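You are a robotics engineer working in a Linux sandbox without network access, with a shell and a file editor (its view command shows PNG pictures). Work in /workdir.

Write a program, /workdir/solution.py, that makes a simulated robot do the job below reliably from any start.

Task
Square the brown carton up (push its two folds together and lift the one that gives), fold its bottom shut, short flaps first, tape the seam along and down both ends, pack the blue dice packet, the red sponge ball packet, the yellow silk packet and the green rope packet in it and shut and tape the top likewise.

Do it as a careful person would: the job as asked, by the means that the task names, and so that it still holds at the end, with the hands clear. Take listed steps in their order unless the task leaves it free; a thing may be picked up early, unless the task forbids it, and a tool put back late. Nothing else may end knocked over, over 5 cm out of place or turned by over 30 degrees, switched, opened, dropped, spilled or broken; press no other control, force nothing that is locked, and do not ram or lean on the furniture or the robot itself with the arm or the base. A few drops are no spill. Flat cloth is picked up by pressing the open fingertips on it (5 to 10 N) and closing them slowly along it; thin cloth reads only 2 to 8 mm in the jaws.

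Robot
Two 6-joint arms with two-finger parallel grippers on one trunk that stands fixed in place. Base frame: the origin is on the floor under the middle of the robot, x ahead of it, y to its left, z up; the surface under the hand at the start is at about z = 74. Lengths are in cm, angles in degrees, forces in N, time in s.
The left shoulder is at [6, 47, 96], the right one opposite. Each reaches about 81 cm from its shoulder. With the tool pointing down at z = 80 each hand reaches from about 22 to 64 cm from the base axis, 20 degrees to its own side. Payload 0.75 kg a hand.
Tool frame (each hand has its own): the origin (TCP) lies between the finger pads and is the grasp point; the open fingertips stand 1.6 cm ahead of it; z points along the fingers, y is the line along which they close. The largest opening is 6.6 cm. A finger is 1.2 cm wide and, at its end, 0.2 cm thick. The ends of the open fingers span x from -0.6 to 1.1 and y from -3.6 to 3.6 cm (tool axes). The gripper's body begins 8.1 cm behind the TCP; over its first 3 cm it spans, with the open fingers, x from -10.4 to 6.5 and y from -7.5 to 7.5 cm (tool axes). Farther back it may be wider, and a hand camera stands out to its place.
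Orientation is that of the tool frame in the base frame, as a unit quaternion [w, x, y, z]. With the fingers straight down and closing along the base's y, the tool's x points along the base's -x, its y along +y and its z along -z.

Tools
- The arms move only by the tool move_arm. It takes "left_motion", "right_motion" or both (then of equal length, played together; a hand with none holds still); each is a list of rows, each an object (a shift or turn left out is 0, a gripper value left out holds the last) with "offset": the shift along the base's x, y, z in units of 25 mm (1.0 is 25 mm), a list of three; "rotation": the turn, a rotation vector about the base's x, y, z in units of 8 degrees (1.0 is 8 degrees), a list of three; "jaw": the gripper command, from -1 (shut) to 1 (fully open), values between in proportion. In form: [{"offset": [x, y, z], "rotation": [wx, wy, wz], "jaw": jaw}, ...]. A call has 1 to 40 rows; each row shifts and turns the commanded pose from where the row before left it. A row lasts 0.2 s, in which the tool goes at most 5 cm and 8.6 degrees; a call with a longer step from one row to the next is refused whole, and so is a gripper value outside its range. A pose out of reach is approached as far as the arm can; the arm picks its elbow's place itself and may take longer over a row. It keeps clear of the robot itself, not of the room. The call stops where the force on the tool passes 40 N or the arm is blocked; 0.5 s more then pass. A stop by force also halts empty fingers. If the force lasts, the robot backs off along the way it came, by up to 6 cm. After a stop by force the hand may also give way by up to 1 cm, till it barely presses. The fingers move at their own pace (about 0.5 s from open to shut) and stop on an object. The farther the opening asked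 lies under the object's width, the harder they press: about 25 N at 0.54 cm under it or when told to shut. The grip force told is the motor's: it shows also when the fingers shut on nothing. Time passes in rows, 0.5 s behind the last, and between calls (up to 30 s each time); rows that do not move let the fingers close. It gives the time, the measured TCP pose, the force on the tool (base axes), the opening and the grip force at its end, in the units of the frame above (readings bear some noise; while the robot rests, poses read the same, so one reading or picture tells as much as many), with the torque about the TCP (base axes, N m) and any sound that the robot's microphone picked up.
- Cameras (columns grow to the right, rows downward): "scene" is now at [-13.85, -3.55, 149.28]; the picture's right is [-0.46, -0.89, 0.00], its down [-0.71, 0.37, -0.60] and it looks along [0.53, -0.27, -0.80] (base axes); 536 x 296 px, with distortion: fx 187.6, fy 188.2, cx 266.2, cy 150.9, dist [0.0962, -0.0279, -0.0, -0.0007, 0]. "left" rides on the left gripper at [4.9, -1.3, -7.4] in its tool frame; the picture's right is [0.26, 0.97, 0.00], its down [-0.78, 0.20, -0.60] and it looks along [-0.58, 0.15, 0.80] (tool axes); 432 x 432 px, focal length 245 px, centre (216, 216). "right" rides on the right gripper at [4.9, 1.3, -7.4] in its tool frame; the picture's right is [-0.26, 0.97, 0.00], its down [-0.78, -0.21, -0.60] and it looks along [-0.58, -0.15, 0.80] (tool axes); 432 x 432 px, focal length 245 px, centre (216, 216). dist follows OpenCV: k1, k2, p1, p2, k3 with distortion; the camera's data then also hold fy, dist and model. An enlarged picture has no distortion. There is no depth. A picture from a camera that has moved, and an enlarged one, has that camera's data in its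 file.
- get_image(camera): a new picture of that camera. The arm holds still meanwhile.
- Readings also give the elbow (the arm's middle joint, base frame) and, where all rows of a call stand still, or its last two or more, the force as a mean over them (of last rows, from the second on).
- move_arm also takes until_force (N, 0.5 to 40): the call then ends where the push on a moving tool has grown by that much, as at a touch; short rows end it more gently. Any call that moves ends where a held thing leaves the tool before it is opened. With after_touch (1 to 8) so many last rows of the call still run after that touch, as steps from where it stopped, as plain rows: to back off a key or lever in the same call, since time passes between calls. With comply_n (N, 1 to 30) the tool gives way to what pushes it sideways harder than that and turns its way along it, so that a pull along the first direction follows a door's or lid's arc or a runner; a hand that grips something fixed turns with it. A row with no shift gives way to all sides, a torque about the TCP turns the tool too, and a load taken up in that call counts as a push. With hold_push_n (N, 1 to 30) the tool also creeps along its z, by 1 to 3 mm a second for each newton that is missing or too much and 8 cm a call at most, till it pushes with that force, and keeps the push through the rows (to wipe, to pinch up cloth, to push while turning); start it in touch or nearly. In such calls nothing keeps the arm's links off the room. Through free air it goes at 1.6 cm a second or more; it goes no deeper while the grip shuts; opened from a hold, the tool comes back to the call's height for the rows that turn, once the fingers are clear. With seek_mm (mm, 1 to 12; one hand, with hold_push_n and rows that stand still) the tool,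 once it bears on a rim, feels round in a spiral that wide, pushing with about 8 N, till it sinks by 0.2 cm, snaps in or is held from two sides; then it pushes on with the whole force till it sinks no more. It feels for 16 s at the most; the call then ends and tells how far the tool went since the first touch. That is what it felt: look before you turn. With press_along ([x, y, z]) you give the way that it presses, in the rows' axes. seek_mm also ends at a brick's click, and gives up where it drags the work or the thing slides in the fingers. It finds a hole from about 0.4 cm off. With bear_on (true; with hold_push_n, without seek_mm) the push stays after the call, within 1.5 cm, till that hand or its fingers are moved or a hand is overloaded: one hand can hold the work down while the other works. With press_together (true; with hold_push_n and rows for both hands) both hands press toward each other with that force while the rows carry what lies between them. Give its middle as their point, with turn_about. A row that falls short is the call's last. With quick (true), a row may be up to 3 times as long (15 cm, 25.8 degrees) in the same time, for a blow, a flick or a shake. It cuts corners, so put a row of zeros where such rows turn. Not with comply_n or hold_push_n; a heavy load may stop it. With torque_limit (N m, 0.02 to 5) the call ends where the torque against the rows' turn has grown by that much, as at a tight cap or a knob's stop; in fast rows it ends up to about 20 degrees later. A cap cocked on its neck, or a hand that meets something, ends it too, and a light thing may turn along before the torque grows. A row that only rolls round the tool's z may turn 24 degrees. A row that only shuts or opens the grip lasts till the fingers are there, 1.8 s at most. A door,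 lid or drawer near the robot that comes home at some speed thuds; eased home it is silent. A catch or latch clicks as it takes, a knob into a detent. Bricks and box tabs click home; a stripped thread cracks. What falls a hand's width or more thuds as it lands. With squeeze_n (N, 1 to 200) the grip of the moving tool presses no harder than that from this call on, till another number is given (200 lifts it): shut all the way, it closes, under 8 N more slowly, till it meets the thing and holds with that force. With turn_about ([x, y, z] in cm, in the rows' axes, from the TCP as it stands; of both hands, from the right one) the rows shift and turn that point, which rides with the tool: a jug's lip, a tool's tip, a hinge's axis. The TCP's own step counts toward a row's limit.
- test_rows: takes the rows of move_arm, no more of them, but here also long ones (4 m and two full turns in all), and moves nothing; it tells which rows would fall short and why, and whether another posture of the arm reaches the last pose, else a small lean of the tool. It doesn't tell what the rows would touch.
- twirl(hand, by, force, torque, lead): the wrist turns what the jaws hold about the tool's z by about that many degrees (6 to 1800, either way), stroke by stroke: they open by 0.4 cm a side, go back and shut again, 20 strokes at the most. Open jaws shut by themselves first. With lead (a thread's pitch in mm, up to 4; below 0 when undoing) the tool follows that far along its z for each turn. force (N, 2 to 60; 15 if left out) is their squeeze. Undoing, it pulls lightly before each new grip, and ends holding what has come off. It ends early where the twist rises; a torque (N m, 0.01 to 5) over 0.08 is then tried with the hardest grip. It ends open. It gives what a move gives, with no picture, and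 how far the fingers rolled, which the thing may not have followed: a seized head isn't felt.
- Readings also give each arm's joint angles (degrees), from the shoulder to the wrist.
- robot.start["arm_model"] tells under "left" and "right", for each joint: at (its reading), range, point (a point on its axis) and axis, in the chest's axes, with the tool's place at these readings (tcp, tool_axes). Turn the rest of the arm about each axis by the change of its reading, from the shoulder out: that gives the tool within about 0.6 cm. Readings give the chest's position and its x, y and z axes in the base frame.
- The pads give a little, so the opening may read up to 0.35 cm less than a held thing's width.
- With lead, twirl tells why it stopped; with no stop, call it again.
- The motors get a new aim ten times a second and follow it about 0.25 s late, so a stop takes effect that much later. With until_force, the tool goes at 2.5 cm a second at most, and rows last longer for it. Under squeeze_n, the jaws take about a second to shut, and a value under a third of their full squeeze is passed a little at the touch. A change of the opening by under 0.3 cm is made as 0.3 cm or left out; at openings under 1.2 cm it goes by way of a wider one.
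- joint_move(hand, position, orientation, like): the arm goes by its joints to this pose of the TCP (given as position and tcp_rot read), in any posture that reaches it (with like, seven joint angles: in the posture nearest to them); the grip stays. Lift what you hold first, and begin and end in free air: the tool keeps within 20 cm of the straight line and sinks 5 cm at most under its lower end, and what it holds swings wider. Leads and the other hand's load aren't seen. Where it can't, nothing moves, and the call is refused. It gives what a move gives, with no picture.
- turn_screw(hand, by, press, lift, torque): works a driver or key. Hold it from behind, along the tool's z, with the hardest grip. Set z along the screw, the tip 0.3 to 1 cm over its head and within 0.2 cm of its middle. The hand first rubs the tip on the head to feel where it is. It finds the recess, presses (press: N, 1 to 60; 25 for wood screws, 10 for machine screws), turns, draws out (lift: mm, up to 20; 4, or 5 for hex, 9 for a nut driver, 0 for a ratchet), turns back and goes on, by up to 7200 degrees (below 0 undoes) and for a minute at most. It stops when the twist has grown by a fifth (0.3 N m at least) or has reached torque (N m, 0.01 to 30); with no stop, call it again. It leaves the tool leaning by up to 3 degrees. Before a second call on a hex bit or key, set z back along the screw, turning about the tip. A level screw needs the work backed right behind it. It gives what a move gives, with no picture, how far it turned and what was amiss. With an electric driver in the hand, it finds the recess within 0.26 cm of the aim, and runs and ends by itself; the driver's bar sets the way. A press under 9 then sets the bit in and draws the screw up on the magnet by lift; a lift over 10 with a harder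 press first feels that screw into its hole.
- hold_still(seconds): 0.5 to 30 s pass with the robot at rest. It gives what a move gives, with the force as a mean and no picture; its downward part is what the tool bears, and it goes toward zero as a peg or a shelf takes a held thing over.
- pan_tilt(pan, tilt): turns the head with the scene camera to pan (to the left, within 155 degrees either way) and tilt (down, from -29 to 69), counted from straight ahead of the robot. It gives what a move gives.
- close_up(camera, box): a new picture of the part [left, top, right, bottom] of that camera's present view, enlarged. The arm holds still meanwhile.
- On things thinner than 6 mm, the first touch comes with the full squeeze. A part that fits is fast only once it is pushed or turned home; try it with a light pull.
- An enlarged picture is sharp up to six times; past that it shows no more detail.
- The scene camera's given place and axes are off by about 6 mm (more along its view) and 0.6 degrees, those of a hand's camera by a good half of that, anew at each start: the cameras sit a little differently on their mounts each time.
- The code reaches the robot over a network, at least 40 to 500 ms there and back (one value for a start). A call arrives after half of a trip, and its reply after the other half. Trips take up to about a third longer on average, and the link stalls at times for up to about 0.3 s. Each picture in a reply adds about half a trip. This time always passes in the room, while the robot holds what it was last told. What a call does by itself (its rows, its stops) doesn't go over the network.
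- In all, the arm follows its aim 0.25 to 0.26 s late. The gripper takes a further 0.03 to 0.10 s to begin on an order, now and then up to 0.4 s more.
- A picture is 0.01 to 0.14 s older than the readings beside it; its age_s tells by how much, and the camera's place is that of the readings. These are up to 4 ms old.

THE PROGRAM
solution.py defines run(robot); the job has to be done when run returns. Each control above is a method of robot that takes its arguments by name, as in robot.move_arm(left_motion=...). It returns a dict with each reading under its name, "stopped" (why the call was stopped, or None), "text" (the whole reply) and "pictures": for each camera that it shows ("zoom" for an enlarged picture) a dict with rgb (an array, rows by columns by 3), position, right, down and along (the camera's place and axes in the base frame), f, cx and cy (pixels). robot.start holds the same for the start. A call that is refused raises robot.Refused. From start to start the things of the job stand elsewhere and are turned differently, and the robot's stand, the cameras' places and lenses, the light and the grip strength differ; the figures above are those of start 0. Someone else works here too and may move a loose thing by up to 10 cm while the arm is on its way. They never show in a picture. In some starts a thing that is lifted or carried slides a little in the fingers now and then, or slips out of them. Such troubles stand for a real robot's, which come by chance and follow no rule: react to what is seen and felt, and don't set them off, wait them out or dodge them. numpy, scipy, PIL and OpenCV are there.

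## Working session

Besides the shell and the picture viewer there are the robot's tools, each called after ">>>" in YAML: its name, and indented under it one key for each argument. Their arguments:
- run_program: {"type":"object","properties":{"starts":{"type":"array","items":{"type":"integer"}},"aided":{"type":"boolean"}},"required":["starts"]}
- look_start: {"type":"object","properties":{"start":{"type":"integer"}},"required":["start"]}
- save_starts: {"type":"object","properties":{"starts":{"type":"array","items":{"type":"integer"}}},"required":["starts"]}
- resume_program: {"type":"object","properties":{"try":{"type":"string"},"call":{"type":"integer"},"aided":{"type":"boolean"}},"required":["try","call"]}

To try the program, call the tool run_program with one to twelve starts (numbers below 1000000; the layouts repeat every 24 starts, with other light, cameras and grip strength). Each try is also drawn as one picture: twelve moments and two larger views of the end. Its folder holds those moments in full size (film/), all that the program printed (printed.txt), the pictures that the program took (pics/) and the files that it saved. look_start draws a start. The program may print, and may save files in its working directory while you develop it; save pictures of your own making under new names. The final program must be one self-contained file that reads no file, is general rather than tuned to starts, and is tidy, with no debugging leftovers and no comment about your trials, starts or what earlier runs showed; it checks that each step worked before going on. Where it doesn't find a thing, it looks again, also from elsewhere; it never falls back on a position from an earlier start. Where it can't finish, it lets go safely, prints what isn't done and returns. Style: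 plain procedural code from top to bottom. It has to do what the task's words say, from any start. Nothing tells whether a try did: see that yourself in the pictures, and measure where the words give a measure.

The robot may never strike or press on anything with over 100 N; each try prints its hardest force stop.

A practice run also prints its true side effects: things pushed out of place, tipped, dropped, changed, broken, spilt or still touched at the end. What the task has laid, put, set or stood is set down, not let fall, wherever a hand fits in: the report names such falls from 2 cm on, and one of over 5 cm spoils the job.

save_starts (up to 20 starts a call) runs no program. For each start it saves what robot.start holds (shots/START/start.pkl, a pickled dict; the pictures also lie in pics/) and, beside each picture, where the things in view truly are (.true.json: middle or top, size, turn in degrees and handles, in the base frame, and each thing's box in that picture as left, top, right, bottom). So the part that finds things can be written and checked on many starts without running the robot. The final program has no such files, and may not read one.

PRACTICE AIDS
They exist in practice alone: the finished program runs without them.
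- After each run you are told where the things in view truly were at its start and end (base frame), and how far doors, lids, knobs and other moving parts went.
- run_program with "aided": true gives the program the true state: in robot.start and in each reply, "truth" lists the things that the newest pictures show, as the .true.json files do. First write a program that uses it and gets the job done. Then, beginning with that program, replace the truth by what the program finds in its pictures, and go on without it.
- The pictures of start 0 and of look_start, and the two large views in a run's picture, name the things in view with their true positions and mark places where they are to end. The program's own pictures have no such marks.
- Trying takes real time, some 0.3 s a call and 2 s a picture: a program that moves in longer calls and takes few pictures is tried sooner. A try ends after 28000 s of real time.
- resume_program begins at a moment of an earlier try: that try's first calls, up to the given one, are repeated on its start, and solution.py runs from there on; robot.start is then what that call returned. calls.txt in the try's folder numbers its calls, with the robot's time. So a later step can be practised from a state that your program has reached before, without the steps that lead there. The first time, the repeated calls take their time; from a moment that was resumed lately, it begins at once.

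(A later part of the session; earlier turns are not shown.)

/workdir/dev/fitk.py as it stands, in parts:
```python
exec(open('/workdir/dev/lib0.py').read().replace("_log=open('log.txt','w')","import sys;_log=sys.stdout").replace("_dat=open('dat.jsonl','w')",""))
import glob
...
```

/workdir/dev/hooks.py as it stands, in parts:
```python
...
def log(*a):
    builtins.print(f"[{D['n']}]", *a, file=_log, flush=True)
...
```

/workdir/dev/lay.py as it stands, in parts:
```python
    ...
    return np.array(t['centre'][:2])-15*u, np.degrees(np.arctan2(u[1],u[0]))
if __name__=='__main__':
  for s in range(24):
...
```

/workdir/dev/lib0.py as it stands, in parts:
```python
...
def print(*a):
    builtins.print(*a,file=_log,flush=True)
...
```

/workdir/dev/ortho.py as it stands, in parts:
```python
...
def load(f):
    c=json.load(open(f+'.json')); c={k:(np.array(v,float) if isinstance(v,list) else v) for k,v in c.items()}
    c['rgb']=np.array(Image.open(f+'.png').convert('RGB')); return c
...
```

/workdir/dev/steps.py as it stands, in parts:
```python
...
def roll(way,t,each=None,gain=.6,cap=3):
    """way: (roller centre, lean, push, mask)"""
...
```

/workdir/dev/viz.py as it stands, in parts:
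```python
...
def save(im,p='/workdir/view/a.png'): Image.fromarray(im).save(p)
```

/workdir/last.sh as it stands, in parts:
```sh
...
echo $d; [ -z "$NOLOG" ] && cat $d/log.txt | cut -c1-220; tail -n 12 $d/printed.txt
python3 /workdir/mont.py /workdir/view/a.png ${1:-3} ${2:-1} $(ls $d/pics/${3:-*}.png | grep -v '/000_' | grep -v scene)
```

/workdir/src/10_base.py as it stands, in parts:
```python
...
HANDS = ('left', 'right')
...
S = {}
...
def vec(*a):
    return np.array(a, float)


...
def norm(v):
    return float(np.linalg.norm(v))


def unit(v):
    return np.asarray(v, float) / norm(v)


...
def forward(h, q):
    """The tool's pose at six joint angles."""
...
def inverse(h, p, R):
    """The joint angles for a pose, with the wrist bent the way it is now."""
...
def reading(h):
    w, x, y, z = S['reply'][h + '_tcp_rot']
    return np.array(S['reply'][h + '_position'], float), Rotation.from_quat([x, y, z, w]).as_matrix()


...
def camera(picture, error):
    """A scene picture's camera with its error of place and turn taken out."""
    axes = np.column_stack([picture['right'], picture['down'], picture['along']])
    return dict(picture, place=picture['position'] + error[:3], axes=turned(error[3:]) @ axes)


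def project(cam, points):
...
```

>>> run_program:
  starts: [21,22,4,9]
  aided: true

```text
start 21: the program ran to its end; ended at 98 s after 60 calls; force stops 0; side effects: none; picture: runs/054_start21/film.png
truly, at the start (base frame, cm): brown carton middle [37.4, -4.2, 74.2], turned -88.0 degrees; blue dice packet middle [34.2, 18.6, 76.0], turned -86.0 degrees; brown carton inside top [33.0, -4.3, 81.8], turned -88.0 degrees; red sponge ball packet middle [40.6, 24.2, 76.5], turned -91.0 degrees; yellow silk packet middle [47.3, 19.4, 75.8], turned -87.0 degrees; green rope packet middle [53.5, 23.5, 76.3], turned -92.0 degrees; brown carton left bottom flap middle [28.8, -1.0, 74.8], turned to 0.0 degrees (shut 90.0, open 0.0); brown carton front bottom flap middle [28.5, -4.5, 74.2], turned to 0.0 degrees (shut 90.0, open 0.0); stock tray middle [43.7, 21.3, 74.6], turned -89.0 degrees; brown carton left wall middle [37.3, -0.7, 74.8], turned to 2.0 degrees (shut 90.0, open 0.0); brown carton back bottom flap middle [29.1, -19.5, 75.1], turned to 0.0 degrees (shut 90.0, open 0.0); brown carton back wall middle [38.0, -19.2, 75.1], turned to 178.0 degrees (shut 90.0, open 0.0); brown carton left top flap middle [45.8, -0.4, 74.8], turned to 0.0 degrees (shut 90.0, open 0.0); brown carton front top flap middle [46.3, -3.9, 74.2], turned to 0.0 degrees (shut 90.0, open 0.0); brown carton back top flap middle [46.8, -18.8, 75.1], turned to 0.0 degrees (shut 90.0, open 0.0); red tape gun middle [44.3, -37.6, 76.9], turned 12.0 degrees
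truly, at the end (base frame, cm): brown carton middle [37.4, -4.2, 74.2], turned -88.0 degrees; blue dice packet middle [34.2, 18.6, 76.0], turned -86.0 degrees; brown carton inside top [33.0, -4.3, 81.8], turned -88.0 degrees; red sponge ball packet middle [40.6, 24.2, 76.5], turned -91.0 degrees; yellow silk packet middle [47.3, 19.4, 75.8], turned -87.0 degrees; green rope packet middle [53.5, 23.5, 76.3], turned -92.0 degrees; red tape gun middle [44.3, -37.6, 76.9], turned 12.0 degrees; brown carton right bottom flap middle [29.6, -23.0, 74.4], turned to -0.0 degrees (shut 90.0, open 0.0); red t-shirt middle [59.4, 52.6, 79.0], its own corners (two of the hem, then the upper outer ends) [[55.1, 42.8, 74.6], [56.9, 46.0, 74.5], [63.4, 43.0, 77.4], [61.9, 43.0, 74.8]], the middle of its top edge [61.6, 58.4, 82.3], 12% lying open; brown carton right wall middle [38.1, -22.7, 74.4], turned to 2.0 degrees (shut 90.0, open 0.0); brown carton back bottom flap middle [29.1, -19.5, 75.1], turned to 0.0 degrees (shut 90.0, open 0.0); washing basket middle [60.0, 53.0, 78.2], turned 180.0 degrees; brown carton back wall middle [38.0, -19.2, 75.1], turned to 178.0 degrees (shut 90.0, open 0.0)
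truly, parts that move: brown carton left bottom flap turns from 90 (shut) to 0 (open) degrees: 0 at the start, 0 to 0 on the way, 0 at the end; brown carton front bottom flap turns from 90 (shut) to 0 (open) degrees: 0 at the start, 0 to 0 on the way, 0 at the end; brown carton left wall turns from 90 (shut) to 0 (open) degrees: 2 at the start, 2 to 2 on the way, 2 at the end; brown carton back bottom flap turns from 90 (shut) to 0 (open) degrees: 0 at the start, 0 to 0 on the way, 0 at the end; brown carton back wall turns from 90 (shut) to 0 (open) degrees: 178 at the start, 178 to 178 on the way, 178 at the end; brown carton left top flap turns from 90 (shut) to 0 (open) degrees: 0 at the start, 0 to 0 on the way, 0 at the end; brown carton front top flap turns from 90 (shut) to 0 (open) degrees: 0 at the start, 0 to 0 on the way, 0 at the end; brown carton back top flap turns from 90 (shut) to 0 (open) degrees: 0 at the start, 0 to 0 on the way, 0 at the end

start 22: the program ran to its end; ended at 103 s after 60 calls; force stops 0; side effects: none; picture: runs/054_start22/film.png
truly, at the start (base frame, cm): brown carton middle [38.0, -12.0, 74.2], turned -90.0 degrees; blue dice packet middle [29.5, 15.0, 76.0], turned -87.0 degrees; brown carton inside top [33.5, -12.0, 81.8], turned -90.0 degrees; red sponge ball packet middle [36.0, 20.5, 76.5], turned -92.0 degrees; yellow silk packet middle [42.6, 15.5, 75.8], turned -88.0 degrees; green rope packet middle [48.8, 19.5, 76.3], turned -93.0 degrees; stock tray middle [39.0, 17.5, 74.6], turned -90.0 degrees; brown carton left bottom flap middle [29.5, -8.5, 74.8], turned to 0.0 degrees (shut 90.0, open 0.0); brown carton left wall middle [38.0, -8.5, 74.8], turned to 2.0 degrees (shut 90.0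, open 0.0); brown carton front bottom flap middle [29.1, -12.0, 74.2], turned to 0.0 degrees (shut 90.0, open 0.0); brown carton back bottom flap middle [29.1, -27.0, 75.1], turned to 0.0 degrees (shut 90.0, open 0.0); brown carton back wall middle [38.0, -27.0, 75.1], turned to 178.0 degrees (shut 90.0, open 0.0); brown carton left top flap middle [46.5, -8.5, 74.8], turned to 0.0 degrees (shut 90.0, open 0.0); brown carton front top flap middle [46.9, -12.0, 74.2], turned to 0.0 degrees (shut 90.0, open 0.0); brown carton back top flap middle [46.9, -27.0, 75.1], turned to 0.0 degrees (shut 90.0, open 0.0); red t-shirt middle [59.4, 42.7, 79.0], its own corners (two of the hem, then the upper outer ends) [[55.1, 32.8, 74.6], [56.9, 36.0, 74.5], [63.4, 33.0, 77.4], [61.9, 33.0, 74.8]], the middle of its top edge [61.6, 48.5, 82.3], 12% lying open
truly, at the end (base frame, cm): brown carton middle [38.0, -12.0, 74.2], turned -90.0 degrees; blue dice packet middle [29.5, 15.0, 76.0], turned -87.0 degrees; brown carton inside top [33.5, -12.0, 81.8], turned -90.0 degrees; red sponge ball packet middle [36.0, 20.5, 76.5], turned -92.0 degrees; yellow silk packet middle [42.6, 15.5, 75.8], turned -88.0 degrees; green rope packet middle [48.8, 19.5, 76.3], turned -93.0 degrees; red tape gun middle [46.0, -48.0, 76.9], turned 10.0 degrees; brown carton right bottom flap middle [29.5, -30.5, 74.4], turned to -0.0 degrees (shut 90.0, open 0.0); brown carton back bottom flap middle [29.1, -27.0, 75.1], turned to 0.0 degrees (shut 90.0, open 0.0); brown carton right wall middle [38.0, -30.5, 74.4], turned to 2.0 degrees (shut 90.0, open 0.0); brown carton back wall middle [38.0, -27.0, 75.1], turned to 178.0 degrees (shut 90.0, open 0.0); red t-shirt middle [59.4, 42.7, 79.0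], its own corners (two of the hem, then the upper outer ends) [[55.1, 32.8, 74.6], [56.9, 36.0, 74.5], [63.4, 33.0, 77.4], [61.9, 33.0, 74.8]], the middle of its top edge [61.6, 48.5, 82.3], 12% lying open; brown carton back top flap middle [46.9, -27.0, 75.1], turned to 0.0 degrees (shut 90.0, open 0.0); washing basket middle [60.0, 43.0, 78.2], turned -180.0 degrees
truly, parts that move: brown carton left bottom flap turns from 90 (shut) to 0 (open) degrees: 0 at the start, 0 to 0 on the way, 0 at the end; brown carton left wall turns from 90 (shut) to 0 (open) degrees: 2 at the start, 2 to 2 on the way, 2 at the end; brown carton front bottom flap turns from 90 (shut) to 0 (open) degrees: 0 at the start, 0 to 0 on the way, 0 at the end; brown carton back bottom flap turns from 90 (shut) to 0 (open) degrees: 0 at the start, 0 to 0 on the way, 0 at the end; brown carton back wall turns from 90 (shut) to 0 (open) degrees: 178 at the start, 178 to 178 on the way, 178 at the end; brown carton left top flap turns from 90 (shut) to 0 (open) degrees: 0 at the start, 0 to 0 on the way, 0 at the end; brown carton front top flap turns from 90 (shut) to 0 (open) degrees: 0 at the start, 0 to 0 on the way, 0 at the end; brown carton back top flap turns from 90 (shut) to 0 (open) degrees: 0 at the start, 0 to 0 on the way, 0 at the end

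start 4: the program ran to its end; ended at 112 s after 60 calls; force stops 0; side effects: none; picture: runs/054_start4/film.png
truly, at the start (base frame, cm): blue dice packet middle [50.9, 4.5, 76.0], turned 3.0 degrees; brown carton inside top [34.7, -18.7, 81.8], turned -8.0 degrees; red sponge ball packet middle [45.3, 11.0, 76.5], turned -2.0 degrees; yellow silk packet middle [50.3, 17.6, 75.8], turned 2.0 degrees; green rope packet middle [46.2, 23.8, 76.3], turned -3.0 degrees; brown carton left bottom flap middle [30.7, -22.3, 74.8], turned to 0.0 degrees (shut 90.0, open 0.0); brown carton front bottom flap middle [34.1, -23.1, 74.2], turned to 0.0 degrees (shut 90.0, open 0.0); brown carton left wall middle [31.8, -13.9, 74.8], turned to 2.0 degrees (shut 90.0, open 0.0); brown carton back bottom flap middle [49.0, -25.1, 75.1], turned to 0.0 degrees (shut 90.0, open 0.0); brown carton back wall middle [50.2, -16.3, 75.1], turned to 178.0 degrees (shut 90.0, open 0.0); brown carton left top flap middle [33.0, -5.4, 74.8], turned to 0.0 degrees (shut 90.0, open 0.0); brown carton front top flap middle [36.5, -5.5, 74.2], turned to 0.0 degrees (shut 90.0, open 0.0); brown carton back top flap middle [51.3, -7.5, 75.1], turned to 0.0 degrees (shut 90.0, open 0.0); red tape gun middle [44.4, -43.8, 76.9], turned 17.0 degrees; stock tray middle [48.3, 14.0, 74.6], turned 0.0 degrees; carton leaflet middle [74.7, -12.8, 87.3], turned -89.0 degrees
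truly, at the end (base frame, cm): blue dice packet middle [50.9, 4.5, 76.0], turned 3.0 degrees; brown carton inside top [34.7, -18.7, 81.8], turned -8.0 degrees; red sponge ball packet middle [45.3, 11.0, 76.5], turned -2.0 degrees; yellow silk packet middle [50.3, 17.6, 75.8], turned 2.0 degrees; green rope packet middle [46.2, 23.8, 76.3], turned -3.0 degrees; red tape gun middle [44.4, -43.8, 76.9], turned 17.0 degrees; brown carton left bottom flap middle [30.7, -22.3, 74.8], turned to 0.0 degrees (shut 90.0, open 0.0); brown carton front bottom flap middle [34.1, -23.1, 74.2], turned to 0.0 degrees (shut 90.0, open 0.0); red t-shirt middle [59.4, 42.7, 79.0], its own corners (two of the hem, then the upper outer ends) [[55.1, 32.8, 74.6], [56.9, 36.0, 74.5], [63.4, 33.0, 77.4], [61.9, 33.0, 74.8]], the middle of its top edge [61.6, 48.5, 82.3], 12% lying open; washing basket middle [60.0, 43.0, 78.2], turned -180.0 degrees; brown carton back bottom flap middle [49.0, -25.1, 75.1], turned to 0.0 degrees (shut 90.0, open 0.0)
truly, parts that move: brown carton left bottom flap turns from 90 (shut) to 0 (open) degrees: 0 at the start, 0 to 0 on the way, 0 at the end; brown carton front bottom flap turns from 90 (shut) to 0 (open) degrees: 0 at the start, 0 to 0 on the way, 0 at the end; brown carton left wall turns from 90 (shut) to 0 (open) degrees: 2 at the start, 2 to 2 on the way, 2 at the end; brown carton back bottom flap turns from 90 (shut) to 0 (open) degrees: 0 at the start, 0 to 0 on the way, 0 at the end; brown carton back wall turns from 90 (shut) to 0 (open) degrees: 178 at the start, 178 to 178 on the way, 178 at the end; brown carton left top flap turns from 90 (shut) to 0 (open) degrees: 0 at the start, 0 to 0 on the way, 0 at the end; brown carton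 front top flap turns from 90 (shut) to 0 (open) degrees: 0 at the start, 0 to 0 on the way, 0 at the end; brown carton back top flap turns from 90 (shut) to 0 (open) degrees: 0 at the start, 0 to 0 on the way, 0 at the end

start 9: the program ran to its end; ended at 105 s after 60 calls; force stops 0; side effects: none; picture: runs/054_start9/film.png
truly, at the start (base frame, cm): blue dice packet middle [61.9, 8.3, 76.0], turned 106.0 degrees; brown carton inside top [43.5, -22.0, 81.8], turned -90.0 degrees; red sponge ball packet middle [56.8, 1.5, 76.5], turned 101.0 degrees; yellow silk packet middle [49.2, 4.8, 75.8], turned 105.0 degrees; green rope packet middle [44.1, -0.5, 76.3], turned 100.0 degrees; brown carton back bottom flap middle [39.1, -37.0, 75.1], turned to 0.0 degrees (shut 90.0, open 0.0); brown carton back wall middle [48.0, -37.0, 75.1], turned to 178.0 degrees (shut 90.0, open 0.0); brown carton back top flap middle [56.9, -37.0, 75.1], turned to 0.0 degrees (shut 90.0, open 0.0); brown carton front bottom flap middle [39.1, -22.0, 74.2], turned to 0.0 degrees (shut 90.0, open 0.0); brown carton left bottom flap middle [39.5, -18.5, 74.8], turned to 0.0 degrees (shut 90.0, open 0.0); brown carton left wall middle [48.0, -18.5, 74.8], turned to 2.0 degrees (shut 90.0, open 0.0); red tape gun middle [56.0, -58.0, 76.9], turned 10.0 degrees; brown carton front top flap middle [56.9, -22.0, 74.2], turned to 0.0 degrees (shut 90.0, open 0.0); brown carton left top flap middle [56.5, -18.5, 74.8], turned to 0.0 degrees (shut 90.0, open 0.0)
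truly, at the end (base frame, cm): brown carton middle [48.0, -22.0, 74.2], turned -90.0 degrees; blue dice packet middle [61.9, 8.3, 76.0], turned 106.0 degrees; brown carton inside top [43.5, -22.0, 81.8], turned -90.0 degrees; red sponge ball packet middle [56.8, 1.5, 76.5], turned 101.0 degrees; yellow silk packet middle [49.2, 4.8, 75.8], turned 105.0 degrees; green rope packet middle [44.1, -0.5, 76.3], turned 100.0 degrees; brown carton back bottom flap middle [39.1, -37.0, 75.1], turned to 0.0 degrees (shut 90.0, open 0.0); brown carton back wall middle [48.0, -37.0, 75.1], turned to 178.0 degrees (shut 90.0, open 0.0); red tape gun middle [56.0, -58.0, 76.9], turned 10.0 degrees; brown carton front bottom flap middle [39.1, -22.0, 74.2], turned to 0.0 degrees (shut 90.0, open 0.0); brown carton back top flap middle [56.9, -37.0, 75.1], turned to 0.0 degrees (shut 90.0, open 0.0); brown carton left bottom flap middle [39.5, -18.5, 74.8], turned to 0.0 degrees (shut 90.0, open 0.0)
truly, parts that move: brown carton back bottom flap turns from 90 (shut) to 0 (open) degrees: 0 at the start, 0 to 0 on the way, 0 at the end; brown carton back wall turns from 90 (shut) to 0 (open) degrees: 178 at the start, 178 to 178 on the way, 178 at the end; brown carton back top flap turns from 90 (shut) to 0 (open) degrees: 0 at the start, 0 to 0 on the way, 0 at the end; brown carton front bottom flap turns from 90 (shut) to 0 (open) degrees: 0 at the start, 0 to 0 on the way, 0 at the end; brown carton left bottom flap turns from 90 (shut) to 0 (open) degrees: 0 at the start, 0 to 0 on the way, 0 at the end; brown carton left wall turns from 90 (shut) to 0 (open) degrees: 2 at the start, 2 to 2 on the way, 2 at the end; brown carton front top flap turns from 90 (shut) to 0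 (open) degrees: 0 at the start, 0 to 0 on the way, 0 at the end; brown carton left top flap turns from 90 (shut) to 0 (open) degrees: 0 at the start, 0 to 0 on the way, 0 at the end
```

```bash
cd /workdir; ls runs | tail -4; d=$(ls -d runs/*_start21 | tail -1); cat $d/log.txt | cut -c1-150; ls $d $d/pics | head -80 | tr '\n' ' '
```

```text
054_start21
054_start22
054_start4
054_start9
[10]  t=10.1 | l p[35.9 20.  90.4] e[-0.1  0.   0.4] a1.1 F[ 1.2 -0.9  4.8] g6.61
[10] [-33.9   9.2 112.7 -22.2  48.7  69.5]
[13]  t=19.9 | l p[42.  20.1 90.7] e[-0.   0.1  0.7] a1.4 F[0.6 0.  4.9] g6.61
[13] [ -24.8   10.5  129.4 -106.8   29.6 -138.8]
[16]  t=26.1 | l p[48.  19.9 90.4] e[ 0.  -0.1  0.4] a0.9 F[ 2.4 -1.   4.6] g6.61
[16] [-14.3  42.4  72.7 -52.1  87.6 -60.8]
[19]  t=33.0 | l p[47.8 20.2 86.4] e[-0.2  0.2  0.4] a1.6 F[ 2.9 -0.4  3.4] g6.61
[19] [-24.9  36.2  77.2 -21.3  69.8 103.1]
[22]  t=38.6 | l p[29.9 20.1 90.4] e[-0.1  0.1  0.4] a0.8 F[1.2 0.8 4.6] g6.61
[22] [-30.5   0.3 133.2 -59.2  40.1  14.4]
[25]  t=43.0 | l p[30.1 -9.8 89.9] e[ 0.1  0.2 -0.1] a0.5 F[ 1.3 -1.9  3.7] g6.61
[25] [-53.1  46.   65.8 -61.2  59.3   6.3]
[28]  t=47.4 | l p[29.9 -9.9 90.1] e[-0.1  0.1  0.1] a1.3 F[ 1.2 -1.   3. ] g6.61
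[28] [-59.4  34.3  87.9 -75.3  25.5  92.5]
[31]  t=50.6 | l p[42.  -9.9 89.9] e[-0.   0.1 -0.1] a1.1 F[-4.1  3.2  2.6] g6.61
[31] [-48.5  47.5  62.8 -59.1  39.3  79.2]
[36]  t=59.4 | r p[ 29.9 -45.   90.8] e[-0.1  0.   0.8] a1.1 F[ 0.4 -0.3  4.2] g6.61
[36] [ -2.7  -1.  126.2   9.4  72.9  23.1]
[39]  t=63.8 | r p[ 41.9 -44.9  90.5] e[-0.1  0.1  0.5] a0.7 F[ 1.3 -1.1  4.3] g6.61
[39] [-23.6  10.1 130.   69.9  60.1   2.3]
[42]  t=70.7 | r p[ 30.  -45.1  90.6] e[-0.  -0.1  0.6] a1.7 F[ 0.4 -0.7  4.8] g6.61
[42] [ -11.4  -10.6  137.    22.8   59.7 -114.1]
[45]  t=75.1 | r p[ 30.  -14.9  90.5] e[0.  0.1 0.5] a1.3 F[1.5 0.1 3.9] g6.61
[45] [ 43.7  17.8 100.   20.5  69.3 -69.8]
[48]  t=80.4 | r p[29.9 -5.1 90.7] e[-0.1 -0.1  0.7] a1.0 F[ 0.1 -0.1  3.6] g6.61
[48] [ 46.9  16.6 119.4  93.3  34.1 -32.2]
[51]  t=84.8 | r p[29.9 -5.2 86.6] e[-0.1 -0.2  0.6] a1.5 F[0.9 0.6 5.3] g6.61
[51] [ 50.5  20.5 113.2  62.7  27.4 -92. ]
[54]  t=88.2 | r p[ 48.  -15.   86.5] e[-0.  -0.   0.5] a1.9 F[ 1.1 -0.2  4.3] g6.61
[54] [ 29.9  40.8  68.8  21.1  71.7 -97.1]
[57]  t=91.6 | r p[47.6 -5.  90.4] e[-0.4 -0.   0.4] a2.1 F[1.2 1.  4.2] g6.61
[57] [  31.4   37.6   81.6   67.4   49.3 -145.6]
runs/054_start21: calls.txt film film.png log.txt p0004.pkl p0005.pkl p0006.pkl p0007.pkl p0008.pkl p0011.pkl p0014.pkl p0017.pkl p0020.pkl p0023.pkl p0026.pkl p0029.pkl p0032.pkl p0037.pkl p0040.pkl p0043.pkl p0046.pkl p0049.pkl p0052.pkl p0055.pkl p0058.pkl pics printed.txt solution.py  runs/054_start21/pics: 000_left.json 000_left.png 000_right.json 000_right.png 000_scene.json 000_scene.png 004_scene.json 004_scene.png 005_zoom.json 005_zoom.png 006_zoom.json 006_zoom.png 007_zoom.json 007_zoom.png 008_zoom.json 008_zoom.png 012_zoom.json 012_zoom.png 016_zoom.json 016_zoom.png 020_zoom.json 020_zoom.png 024_zoom.json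 024_zoom.png 028_zoom.json 028_zoom.png 032_zoom.json 032_zoom.png 035_zoom.json 035_zoom.png 039_zoom.json 039_zoom.png 045_zoom.json 045_zoom.png 049_zoom.json 049_zoom.png 053_zoom.json 053_zoom.png 057_zoom.json 057_zoom.png 061_zoom.json 061_zoom.png 064_zoom.json 064_zoom.png 068_zoom.json 068_zoom.png 071_zoom.json 071_zoom.png 
```

```bash
cd /workdir; cat > dev/off.py <<'EOF'
# offline helpers
import sys,glob,pickle,os,io
sys.path.insert(0,'/workdir/dev')
for _f in sorted(glob.glob('/workdir/src/*.py')): exec(compile(open(_f).read(),_f,'exec'))
np.set_printoptions(precision=2,suppress=True,linewidth=200)
from PIL import Image
def recs(d,**flt):
    out=[]
    for f in sorted(glob.glob(f'/workdir/runs/{d}/p[0-9]*.pkl')):
        r=pickle.load(open(f,'rb')); r['dir']=f.split('/')[-2]
        if all((v in r[k] if k=='by' else r.get(k)==v) for k,v in flt.items()): out.append(r)
    return out
def use(r):
    S.update(r['S']); S['reply']=r['reply']
    return camera(r['pic'],S['lens']) if r['cam']=='scene' else r['pic']
def tile(ims,cols,out='/workdir/view/a.png',scale=1):
    h=max(i.shape[0] for i in ims); w=max(i.shape[1] for i in ims); rows=-(-len(ims)//cols)
    M=np.zeros((rows*h,cols*w,3),np.uint8)
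    for k,i in enumerate(ims):
        if i.ndim==2: i=np.repeat(i[...,None],3,2)
        M[k//cols*h:k//cols*h+i.shape[0],k%cols*w:k%cols*w+i.shape[1]]=np.clip(i,0,255)
    if scale!=1: M=cv2.resize(M,None,fx=scale,fy=scale,interpolation=cv2.INTER_AREA if scale<1 else cv2.INTER_CUBIC)
    Image.fromarray(M).save(out)
def line(im,cam,P,col=(0,255,0),closed=False,k=1):
    uv=project(cam,np.array(P))*k+(k-1)/2
    cv2.polylines(im,[np.round(uv*16).astype(np.int32)],closed,col,1,cv2.LINE_AA,4)
def text(im,s,col=(255,255,0),at=(3,12)):
    cv2.putText(im,str(s),at,cv2.FONT_HERSHEY_SIMPLEX,.42,col,1,cv2.LINE_AA)
EOF
cat > /tmp/a.py <<'EOF'
exec(open('/workdir/dev/off.py').read())
ims=[]
for s in (21,4,9,22):
    R=recs(f'054_start{s}'); ims+=[r['pic']['rgb'] for r in R[:2]]+[R[3]['pic']['rgb']]
    print({k:v for k,v in R[3]['pic'].items() if k!='rgb'})
tile(ims,3)
R=recs('054_start21'); tile([r['pic']['rgb'] for r in R[5:]],4,'/workdir/view/b.png',.75)
EOF
python3 /tmp/a.py
```

```text
{'position': array([-12.71,  -2.13, 150.04]), 'right': array([-0.26, -0.97,  0.  ]), 'down': array([-0.72,  0.19, -0.67]), 'along': array([ 0.65, -0.17, -0.74]), 'f': 849.4, 'cx': 247.4, 'cy': 96.5, 'age_s': 0.114}
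{'position': array([-12.72,  -2.13, 150.03]), 'right': array([-0.26, -0.97,  0.  ]), 'down': array([-0.72,  0.19, -0.67]), 'along': array([ 0.65, -0.17, -0.74]), 'f': 852.7, 'cx': 247.0, 'cy': 96.0, 'age_s': 0.027}
{'position': array([-12.7 ,  -2.15, 150.06]), 'right': array([-0.26, -0.97,  0.  ]), 'down': array([-0.72,  0.19, -0.67]), 'along': array([ 0.65, -0.17, -0.74]), 'f': 843.9, 'cx': 247.9, 'cy': 94.2, 'age_s': 0.113}
{'position': array([-12.72,  -2.14, 150.04]), 'right': array([-0.26, -0.97,  0.  ]), 'down': array([-0.72,  0.19, -0.67]), 'along': array([ 0.65, -0.17, -0.74]), 'f': 837.5, 'cx': 248.0, 'cy': 96.1, 'age_s': 0.023}
```

View /workdir/view/a.png

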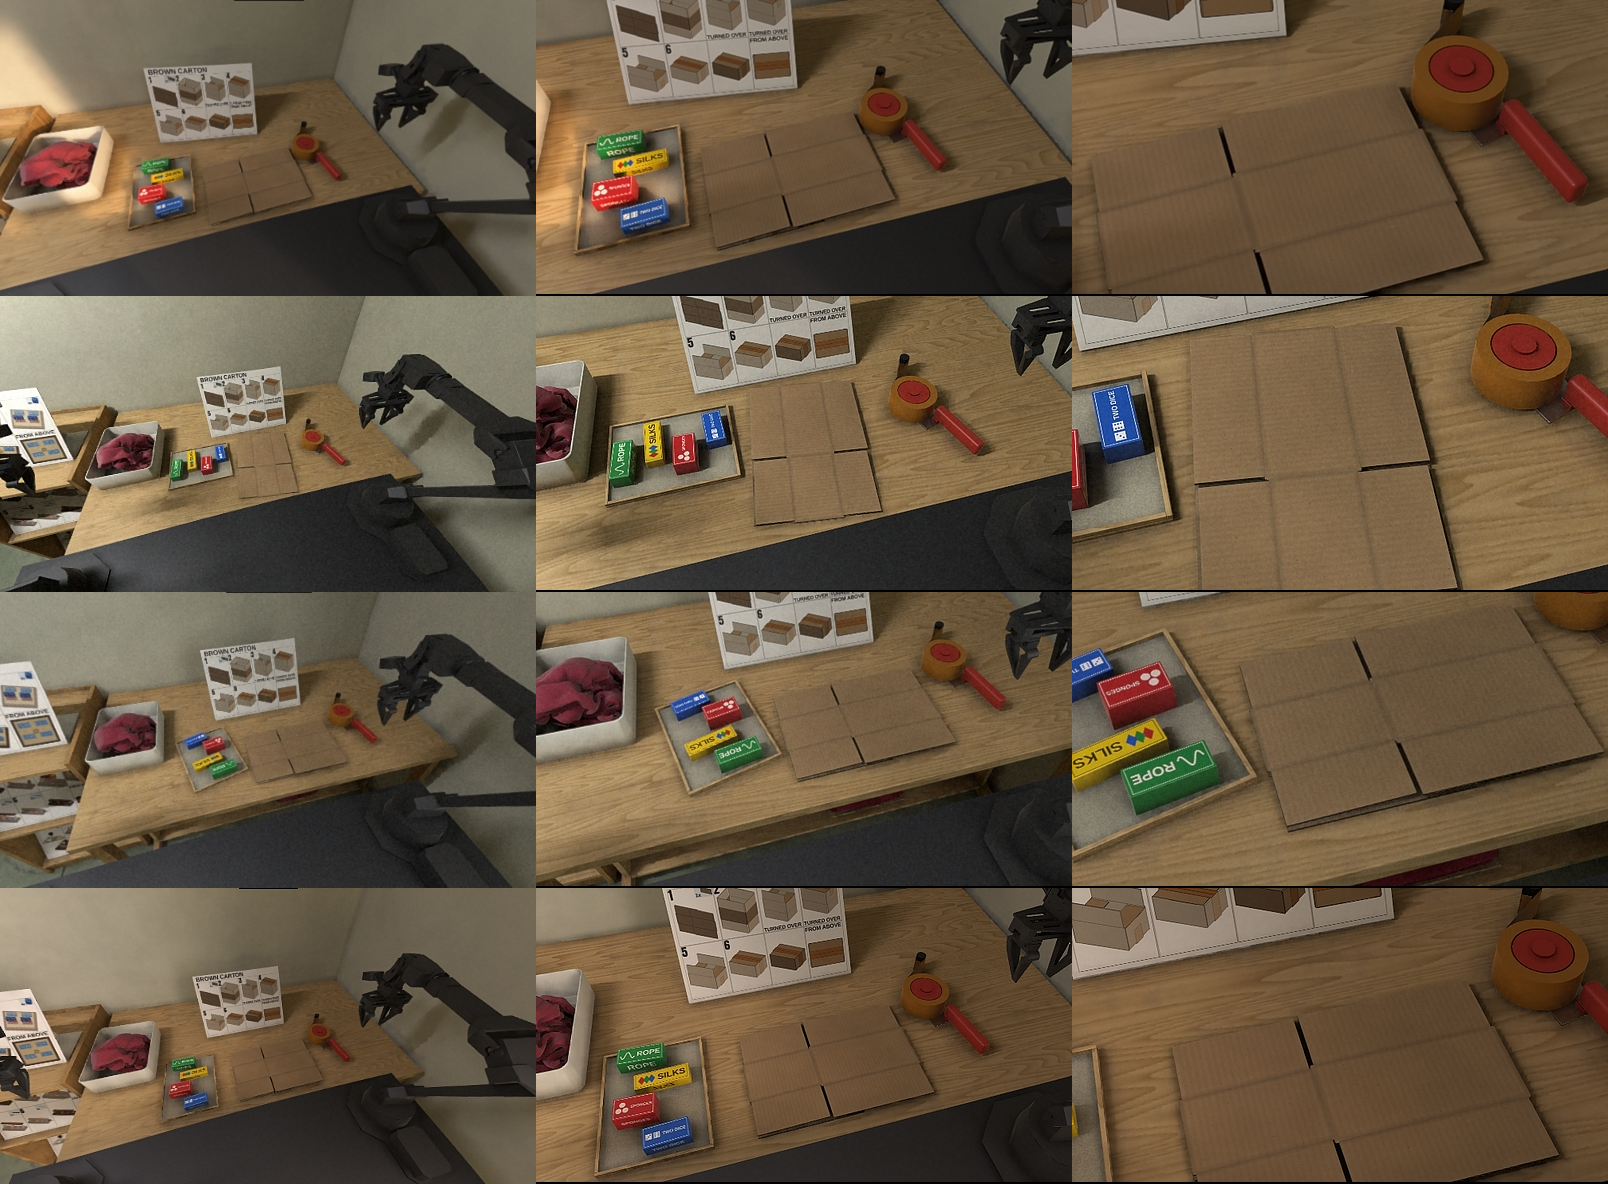

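View /workdir/view/b.png

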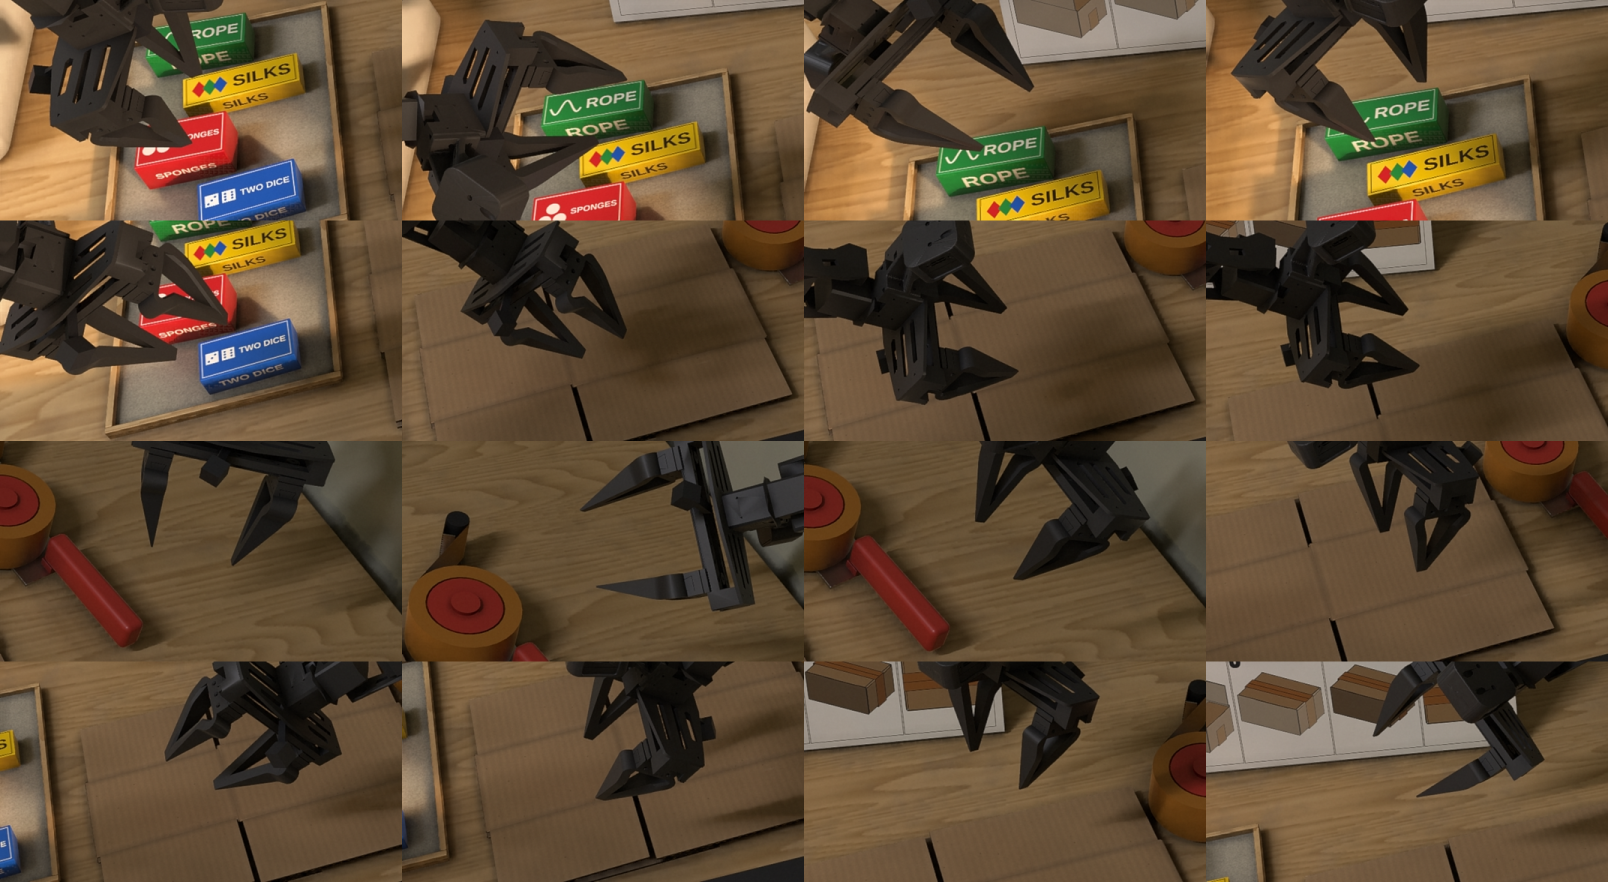

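```bash
cd /workdir; cat > /tmp/cal.py <<'EOF'
exec(open('/workdir/dev/off.py').read())
SHAPE=np.array([-.55,.55,-.345,.345,3.3,3.5,0,.3])
def finger(sy,sh,L=4.0):
    x0,x1,s0,s1,y0,y1,t0,t1=sh
    return np.array([(x+sx*d,sy*(y+ty*d),1.6-d) for d in (0,L) for x,sx in((x0,s0),(x1,s1)) for y,ty in((y0,t0),(y1,t1))])
def sample(im,uv):
    return ndimage.map_coordinates(im,[uv[...,1],uv[...,0]],order=1,mode='nearest')
def outline(cam,p,R):
    """weights over the 16 corners and outward normals"""
    W=[];N=[]
    for f,sy in enumerate((1,-1)):
        uv=project(cam,p+finger(sy,SHAPE)@R.T); hull=cv2.convexHull(uv.astype(np.float32),returnPoints=False).ravel()
        for a,b in zip(hull,np.roll(hull,-1)):
            d=uv[b]-uv[a]
            if min(a,b)>3 or norm(d)<2: continue
            n=unit([d[1],-d[0]]); n*=np.sign(n@(uv[a]-uv.mean(0)))
            k=max(2,int(norm(d)/3))
            for t in (np.arange(k)+.5)/k:
                w=np.zeros(16); w[8*f+a]=1-t; w[8*f+b]=t; W.append(w); N.append(n)
    return np.array(W),np.array(N)
def corners(sh): return np.vstack([finger(1,sh),finger(-1,sh)])
def state(s,x):
    cam=camera(s['pic'],x[12:18]); d=x[:6] if s['h']=='left' else x[6:12]
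    p,R=forward(s['h'],s['q']+d); return cam,p+s['dp'],R
def load(d):
    out=[]
    for r in recs(d):
        if r['tag'] not in HANDS: continue
        use(r); h=r['tag']; p,R=reading(h); q=inverse(h,p,R)
        g=cv2.GaussianBlur(np.log(r['pic']['rgb'].max(2)+12.0),(0,0),.8)
        out.append(dict(h=h,q=q,dp=p-forward(h,q)[0],pic=r['pic'],g=g,T=r['T']))
    return out
PRI=np.r_[[1.3,.9,.9,3,1.7,2.5]*2,[.45,.45,.45,.4,.4,.4]]
def coarse(s,x,reach):
    cam,p,R=state(s,x); W,N=outline(cam,p,R); P=W@corners(SHAPE); uv=project(cam,p+P@R.T)
    k=np.arange(-reach,reach+1,2.); sh=np.stack(np.meshgrid(k,k),-1)[:,:,None]
    inn=sample(s['g'],uv+sh-2*N); sc=np.clip(sample(s['g'],uv+sh+2.5*N)-inn,-.3,.4).mean(-1)
    i,j=np.unravel_index(sc.argmax(),sc.shape)
    return P.mean(0),project(cam,p+R@P.mean(0))+vec(k[j],k[i]),sc.max()
def edges(s,x,reach,sh):
    cam,p,R=state(s,x); W,N=outline(cam,p,R); uv=project(cam,p+W@corners(sh)@R.T)
    k=np.arange(-reach,reach+.1,.25)[:,None,None]; g=np.exp(s['g'])
    a=sample(g,uv+(k+1)*N); b=sample(g,uv+(k-1)*N); e=(a-b)/(sample(g,uv+(k-2.5)*N))**1
    e=(a-b)*np.exp(-(k[...,0]/reach)**2/2)/sample(g,uv-3*N)
    best=e.argmax(0); ok=(e.max(0)>.15)&(best>0)&(best<len(k)-1)
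    return W[ok],N[ok],(uv+k[best,0]*N)[ok]
def fit(D):
    x=np.zeros(18)
    for reach in (50,16):
        obs=[coarse(s,x,reach) for s in D]
        def res(x):
            o=[]
            for s,(P,uv,_) in zip(D,obs):
                cam,p,R=state(s,x); o.append((project(cam,p+R@P)-uv)/3)
            return np.r_[np.ravel(o),x/PRI]
        r=least_squares(res,x,loss='soft_l1'); x=r.x
        if V: print(' coarse',np.round([o[2] for o in obs],2),np.abs(r.fun[:-18]*3).reshape(-1,2).max(1).round())
    for reach in (5,3,2.5):
        obs=[edges(s,x,reach,SHAPE) for s in D]
        r=least_squares(lambda x:fine(D,obs,x,SHAPE),x,loss='soft_l1',f_scale=1); x=r.x
    return x,obs,r
def fine(D,obs,x,sh):
    o=[]
    for s,(W,N,uv) in zip(D,obs):
        cam,p,R=state(s,x); e=((project(cam,p+W@corners(sh)@R.T)-uv)*N).sum(1); o.append(.25*e/(1+(e/2)**2)**.25)
    return np.r_[np.concatenate(o),x/PRI]
def draw(D,x,obs):
    ims=[]
    for s,o in zip(D,obs):
        cam,p,R=state(s,x); c=project(cam,p).astype(int); k=2
        im=cv2.resize(np.clip(255*(s['pic']['rgb']/255.)**.6,0,255).astype(np.uint8),None,fx=k,fy=k,interpolation=cv2.INTER_CUBIC)
        W,N=outline(cam,p,R)
        for u in project(cam,p+W@corners(SHAPE)@R.T): cv2.circle(im,tuple(np.round(u*k+.5).astype(int)),0,(0,255,0),-1)
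        im=cv2.getRectSubPix(im,(360,280),(float(c[0]*k),float(c[1]*k))); ims.append(im)
    tile(ims,4)
V=True
if __name__=='__main__':
    A=[]
    for st in (21,22,4,9):
        D=load(f'054_start{st}'); x,obs,r=fit(D); print(st,x[:6],x[6:12],x[12:],'rms',r.fun[:-18].std()*4,len(r.fun)); A.append((D,obs,x))
    draw(*[A[0][i] for i in (0,2,1)])
    def res(y): return np.concatenate([fine(D,obs,y[8+18*i:26+18*i],y[:8]) for i,(D,obs,x) in enumerate(A)]+[(y[:8]-SHAPE)*3])
    r=least_squares(res,np.concatenate([SHAPE]+[a[2] for a in A])); print(r.x[:8],r.fun.std()*4); print(r.x[8:].reshape(4,-1))
EOF
time python3 /tmp/cal.py
```

```text
 coarse [0.23 0.25 0.2  0.2  0.23 0.29 0.21 0.2  0.22 0.25 0.31 0.35 0.26 0.31 0.31 0.27] [11.  2.  4.  1.  1.  3. 10.  8.  5.  2.  4.  2.  3.  2.  1.  1.]
 coarse [0.22 0.29 0.2  0.19 0.26 0.31 0.22 0.23 0.21 0.24 0.28 0.33 0.26 0.3  0.3  0.26] [10.  2.  6.  1.  1.  2.  2.  1.  5.  2.  4.  3.  2.  1.  1.  2.]
21 [-1.08  0.52 -0.01  2.44  0.99  0.99] [ 0.28 -0.17  0.68 -0.18 -0.61 -0.32] [-0.14 -0.21 -0.18 -0.21  0.67  0.14] rms 1.0805594591540977 907
 coarse [0.22 0.27 0.21 0.22 0.23 0.21 0.21 0.22 0.22 0.24 0.25 0.21 0.25 0.32 0.25 0.24] [1. 3. 9. 2. 1. 2. 5. 2. 4. 1. 3. 2. 4. 2. 3. 1.]
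 coarse [0.25 0.25 0.25 0.23 0.25 0.25 0.25 0.3  0.28 0.17 0.23 0.21 0.32 0.24 0.22 0.17] [4. 2. 5. 1. 6. 3. 1. 3. 3. 1. 9. 9. 1. 4. 5. 1.]
22 [-0.34  1.58  0.71  1.94  2.62  1.14] [-0.52  0.41  0.53  3.55  1.53 -3.57] [ 0.25  0.08 -0.42 -0.35 -0.14  0.59] rms 1.0462679049727484 879
 coarse [0.23 0.29 0.19 0.19 0.27 0.23 0.23 0.23 0.24 0.19 0.23 0.29 0.27 0.27 0.25 0.21] [3. 1. 9. 0. 1. 3. 4. 2. 5. 1. 4. 2. 2. 5. 1. 2.]
 coarse [0.27 0.29 0.24 0.21 0.32 0.25 0.28 0.3  0.26 0.2  0.25 0.3  0.28 0.28 0.27 0.21] [ 3.  3.  4.  1.  6.  1.  1.  4.  4.  1. 10.  1.  4.  4.  3.  3.]
4 [-0.31  0.03  0.76  1.72  2.99  0.5 ] [ 0.66  0.06  0.18  0.77 -0.62 -2.52] [-0.03  0.3  -1.39 -0.19  0.76  1.28] rms 1.0640298389710248 950
 coarse [0.21 0.29 0.17 0.23 0.24 0.23 0.21 0.21 0.24 0.17 0.23 0.24 0.27 0.31 0.22 0.2 ] [ 2.  3.  1.  2.  3.  2.  5.  7.  3.  4. 10.  3.  1.  4.  5.  0.]
 coarse [0.27 0.27 0.21 0.25 0.24 0.27 0.25 0.27 0.25 0.17 0.23 0.22 0.28 0.3  0.23 0.18] [ 2.  1.  4.  1. 10.  2.  2.  1.  2. 11. 10.  2.  3.  4.  6.  2.]
9 [-0.6   0.15  0.75  2.28  2.15  1.86] [ 0.34  0.23 -0.03  0.28  0.95 -3.85] [ 0.11  0.48 -0.31 -0.04  0.04 -0.06] rms 1.0321359779499157 914
[-0.31  0.71 -0.36  0.27  3.29  3.5   0.07  0.39] 0.8697883522471551
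[[-1.06  0.23 -0.27  3.    0.56  1.1   0.13 -0.29  0.35  0.16 -0.84  0.49 -0.44 -0.08 -0.02 -0.25  0.3   0.08]
 [-0.41  1.09  0.44  2.47  2.08 -0.04 -0.81  0.36  0.02  3.88  1.39 -2.91  0.23  0.37  0.02 -0.45 -0.35  0.4 ]
 [-0.26 -0.12  0.15  2.24  2.51  0.36  0.37 -0.14 -0.19  0.99 -0.79 -1.98 -0.08  0.33 -0.92 -0.12  0.55  1.1 ]
 [-0.69 -0.08  0.34  2.72  1.65  1.23  0.1   0.12 -0.37  0.58  1.06 -3.22 -0.11  0.35 -0.04  0.11 -0.25 -0.17]]
real	0m13.837s
user	0m18.206s
sys	0m0.290s
```

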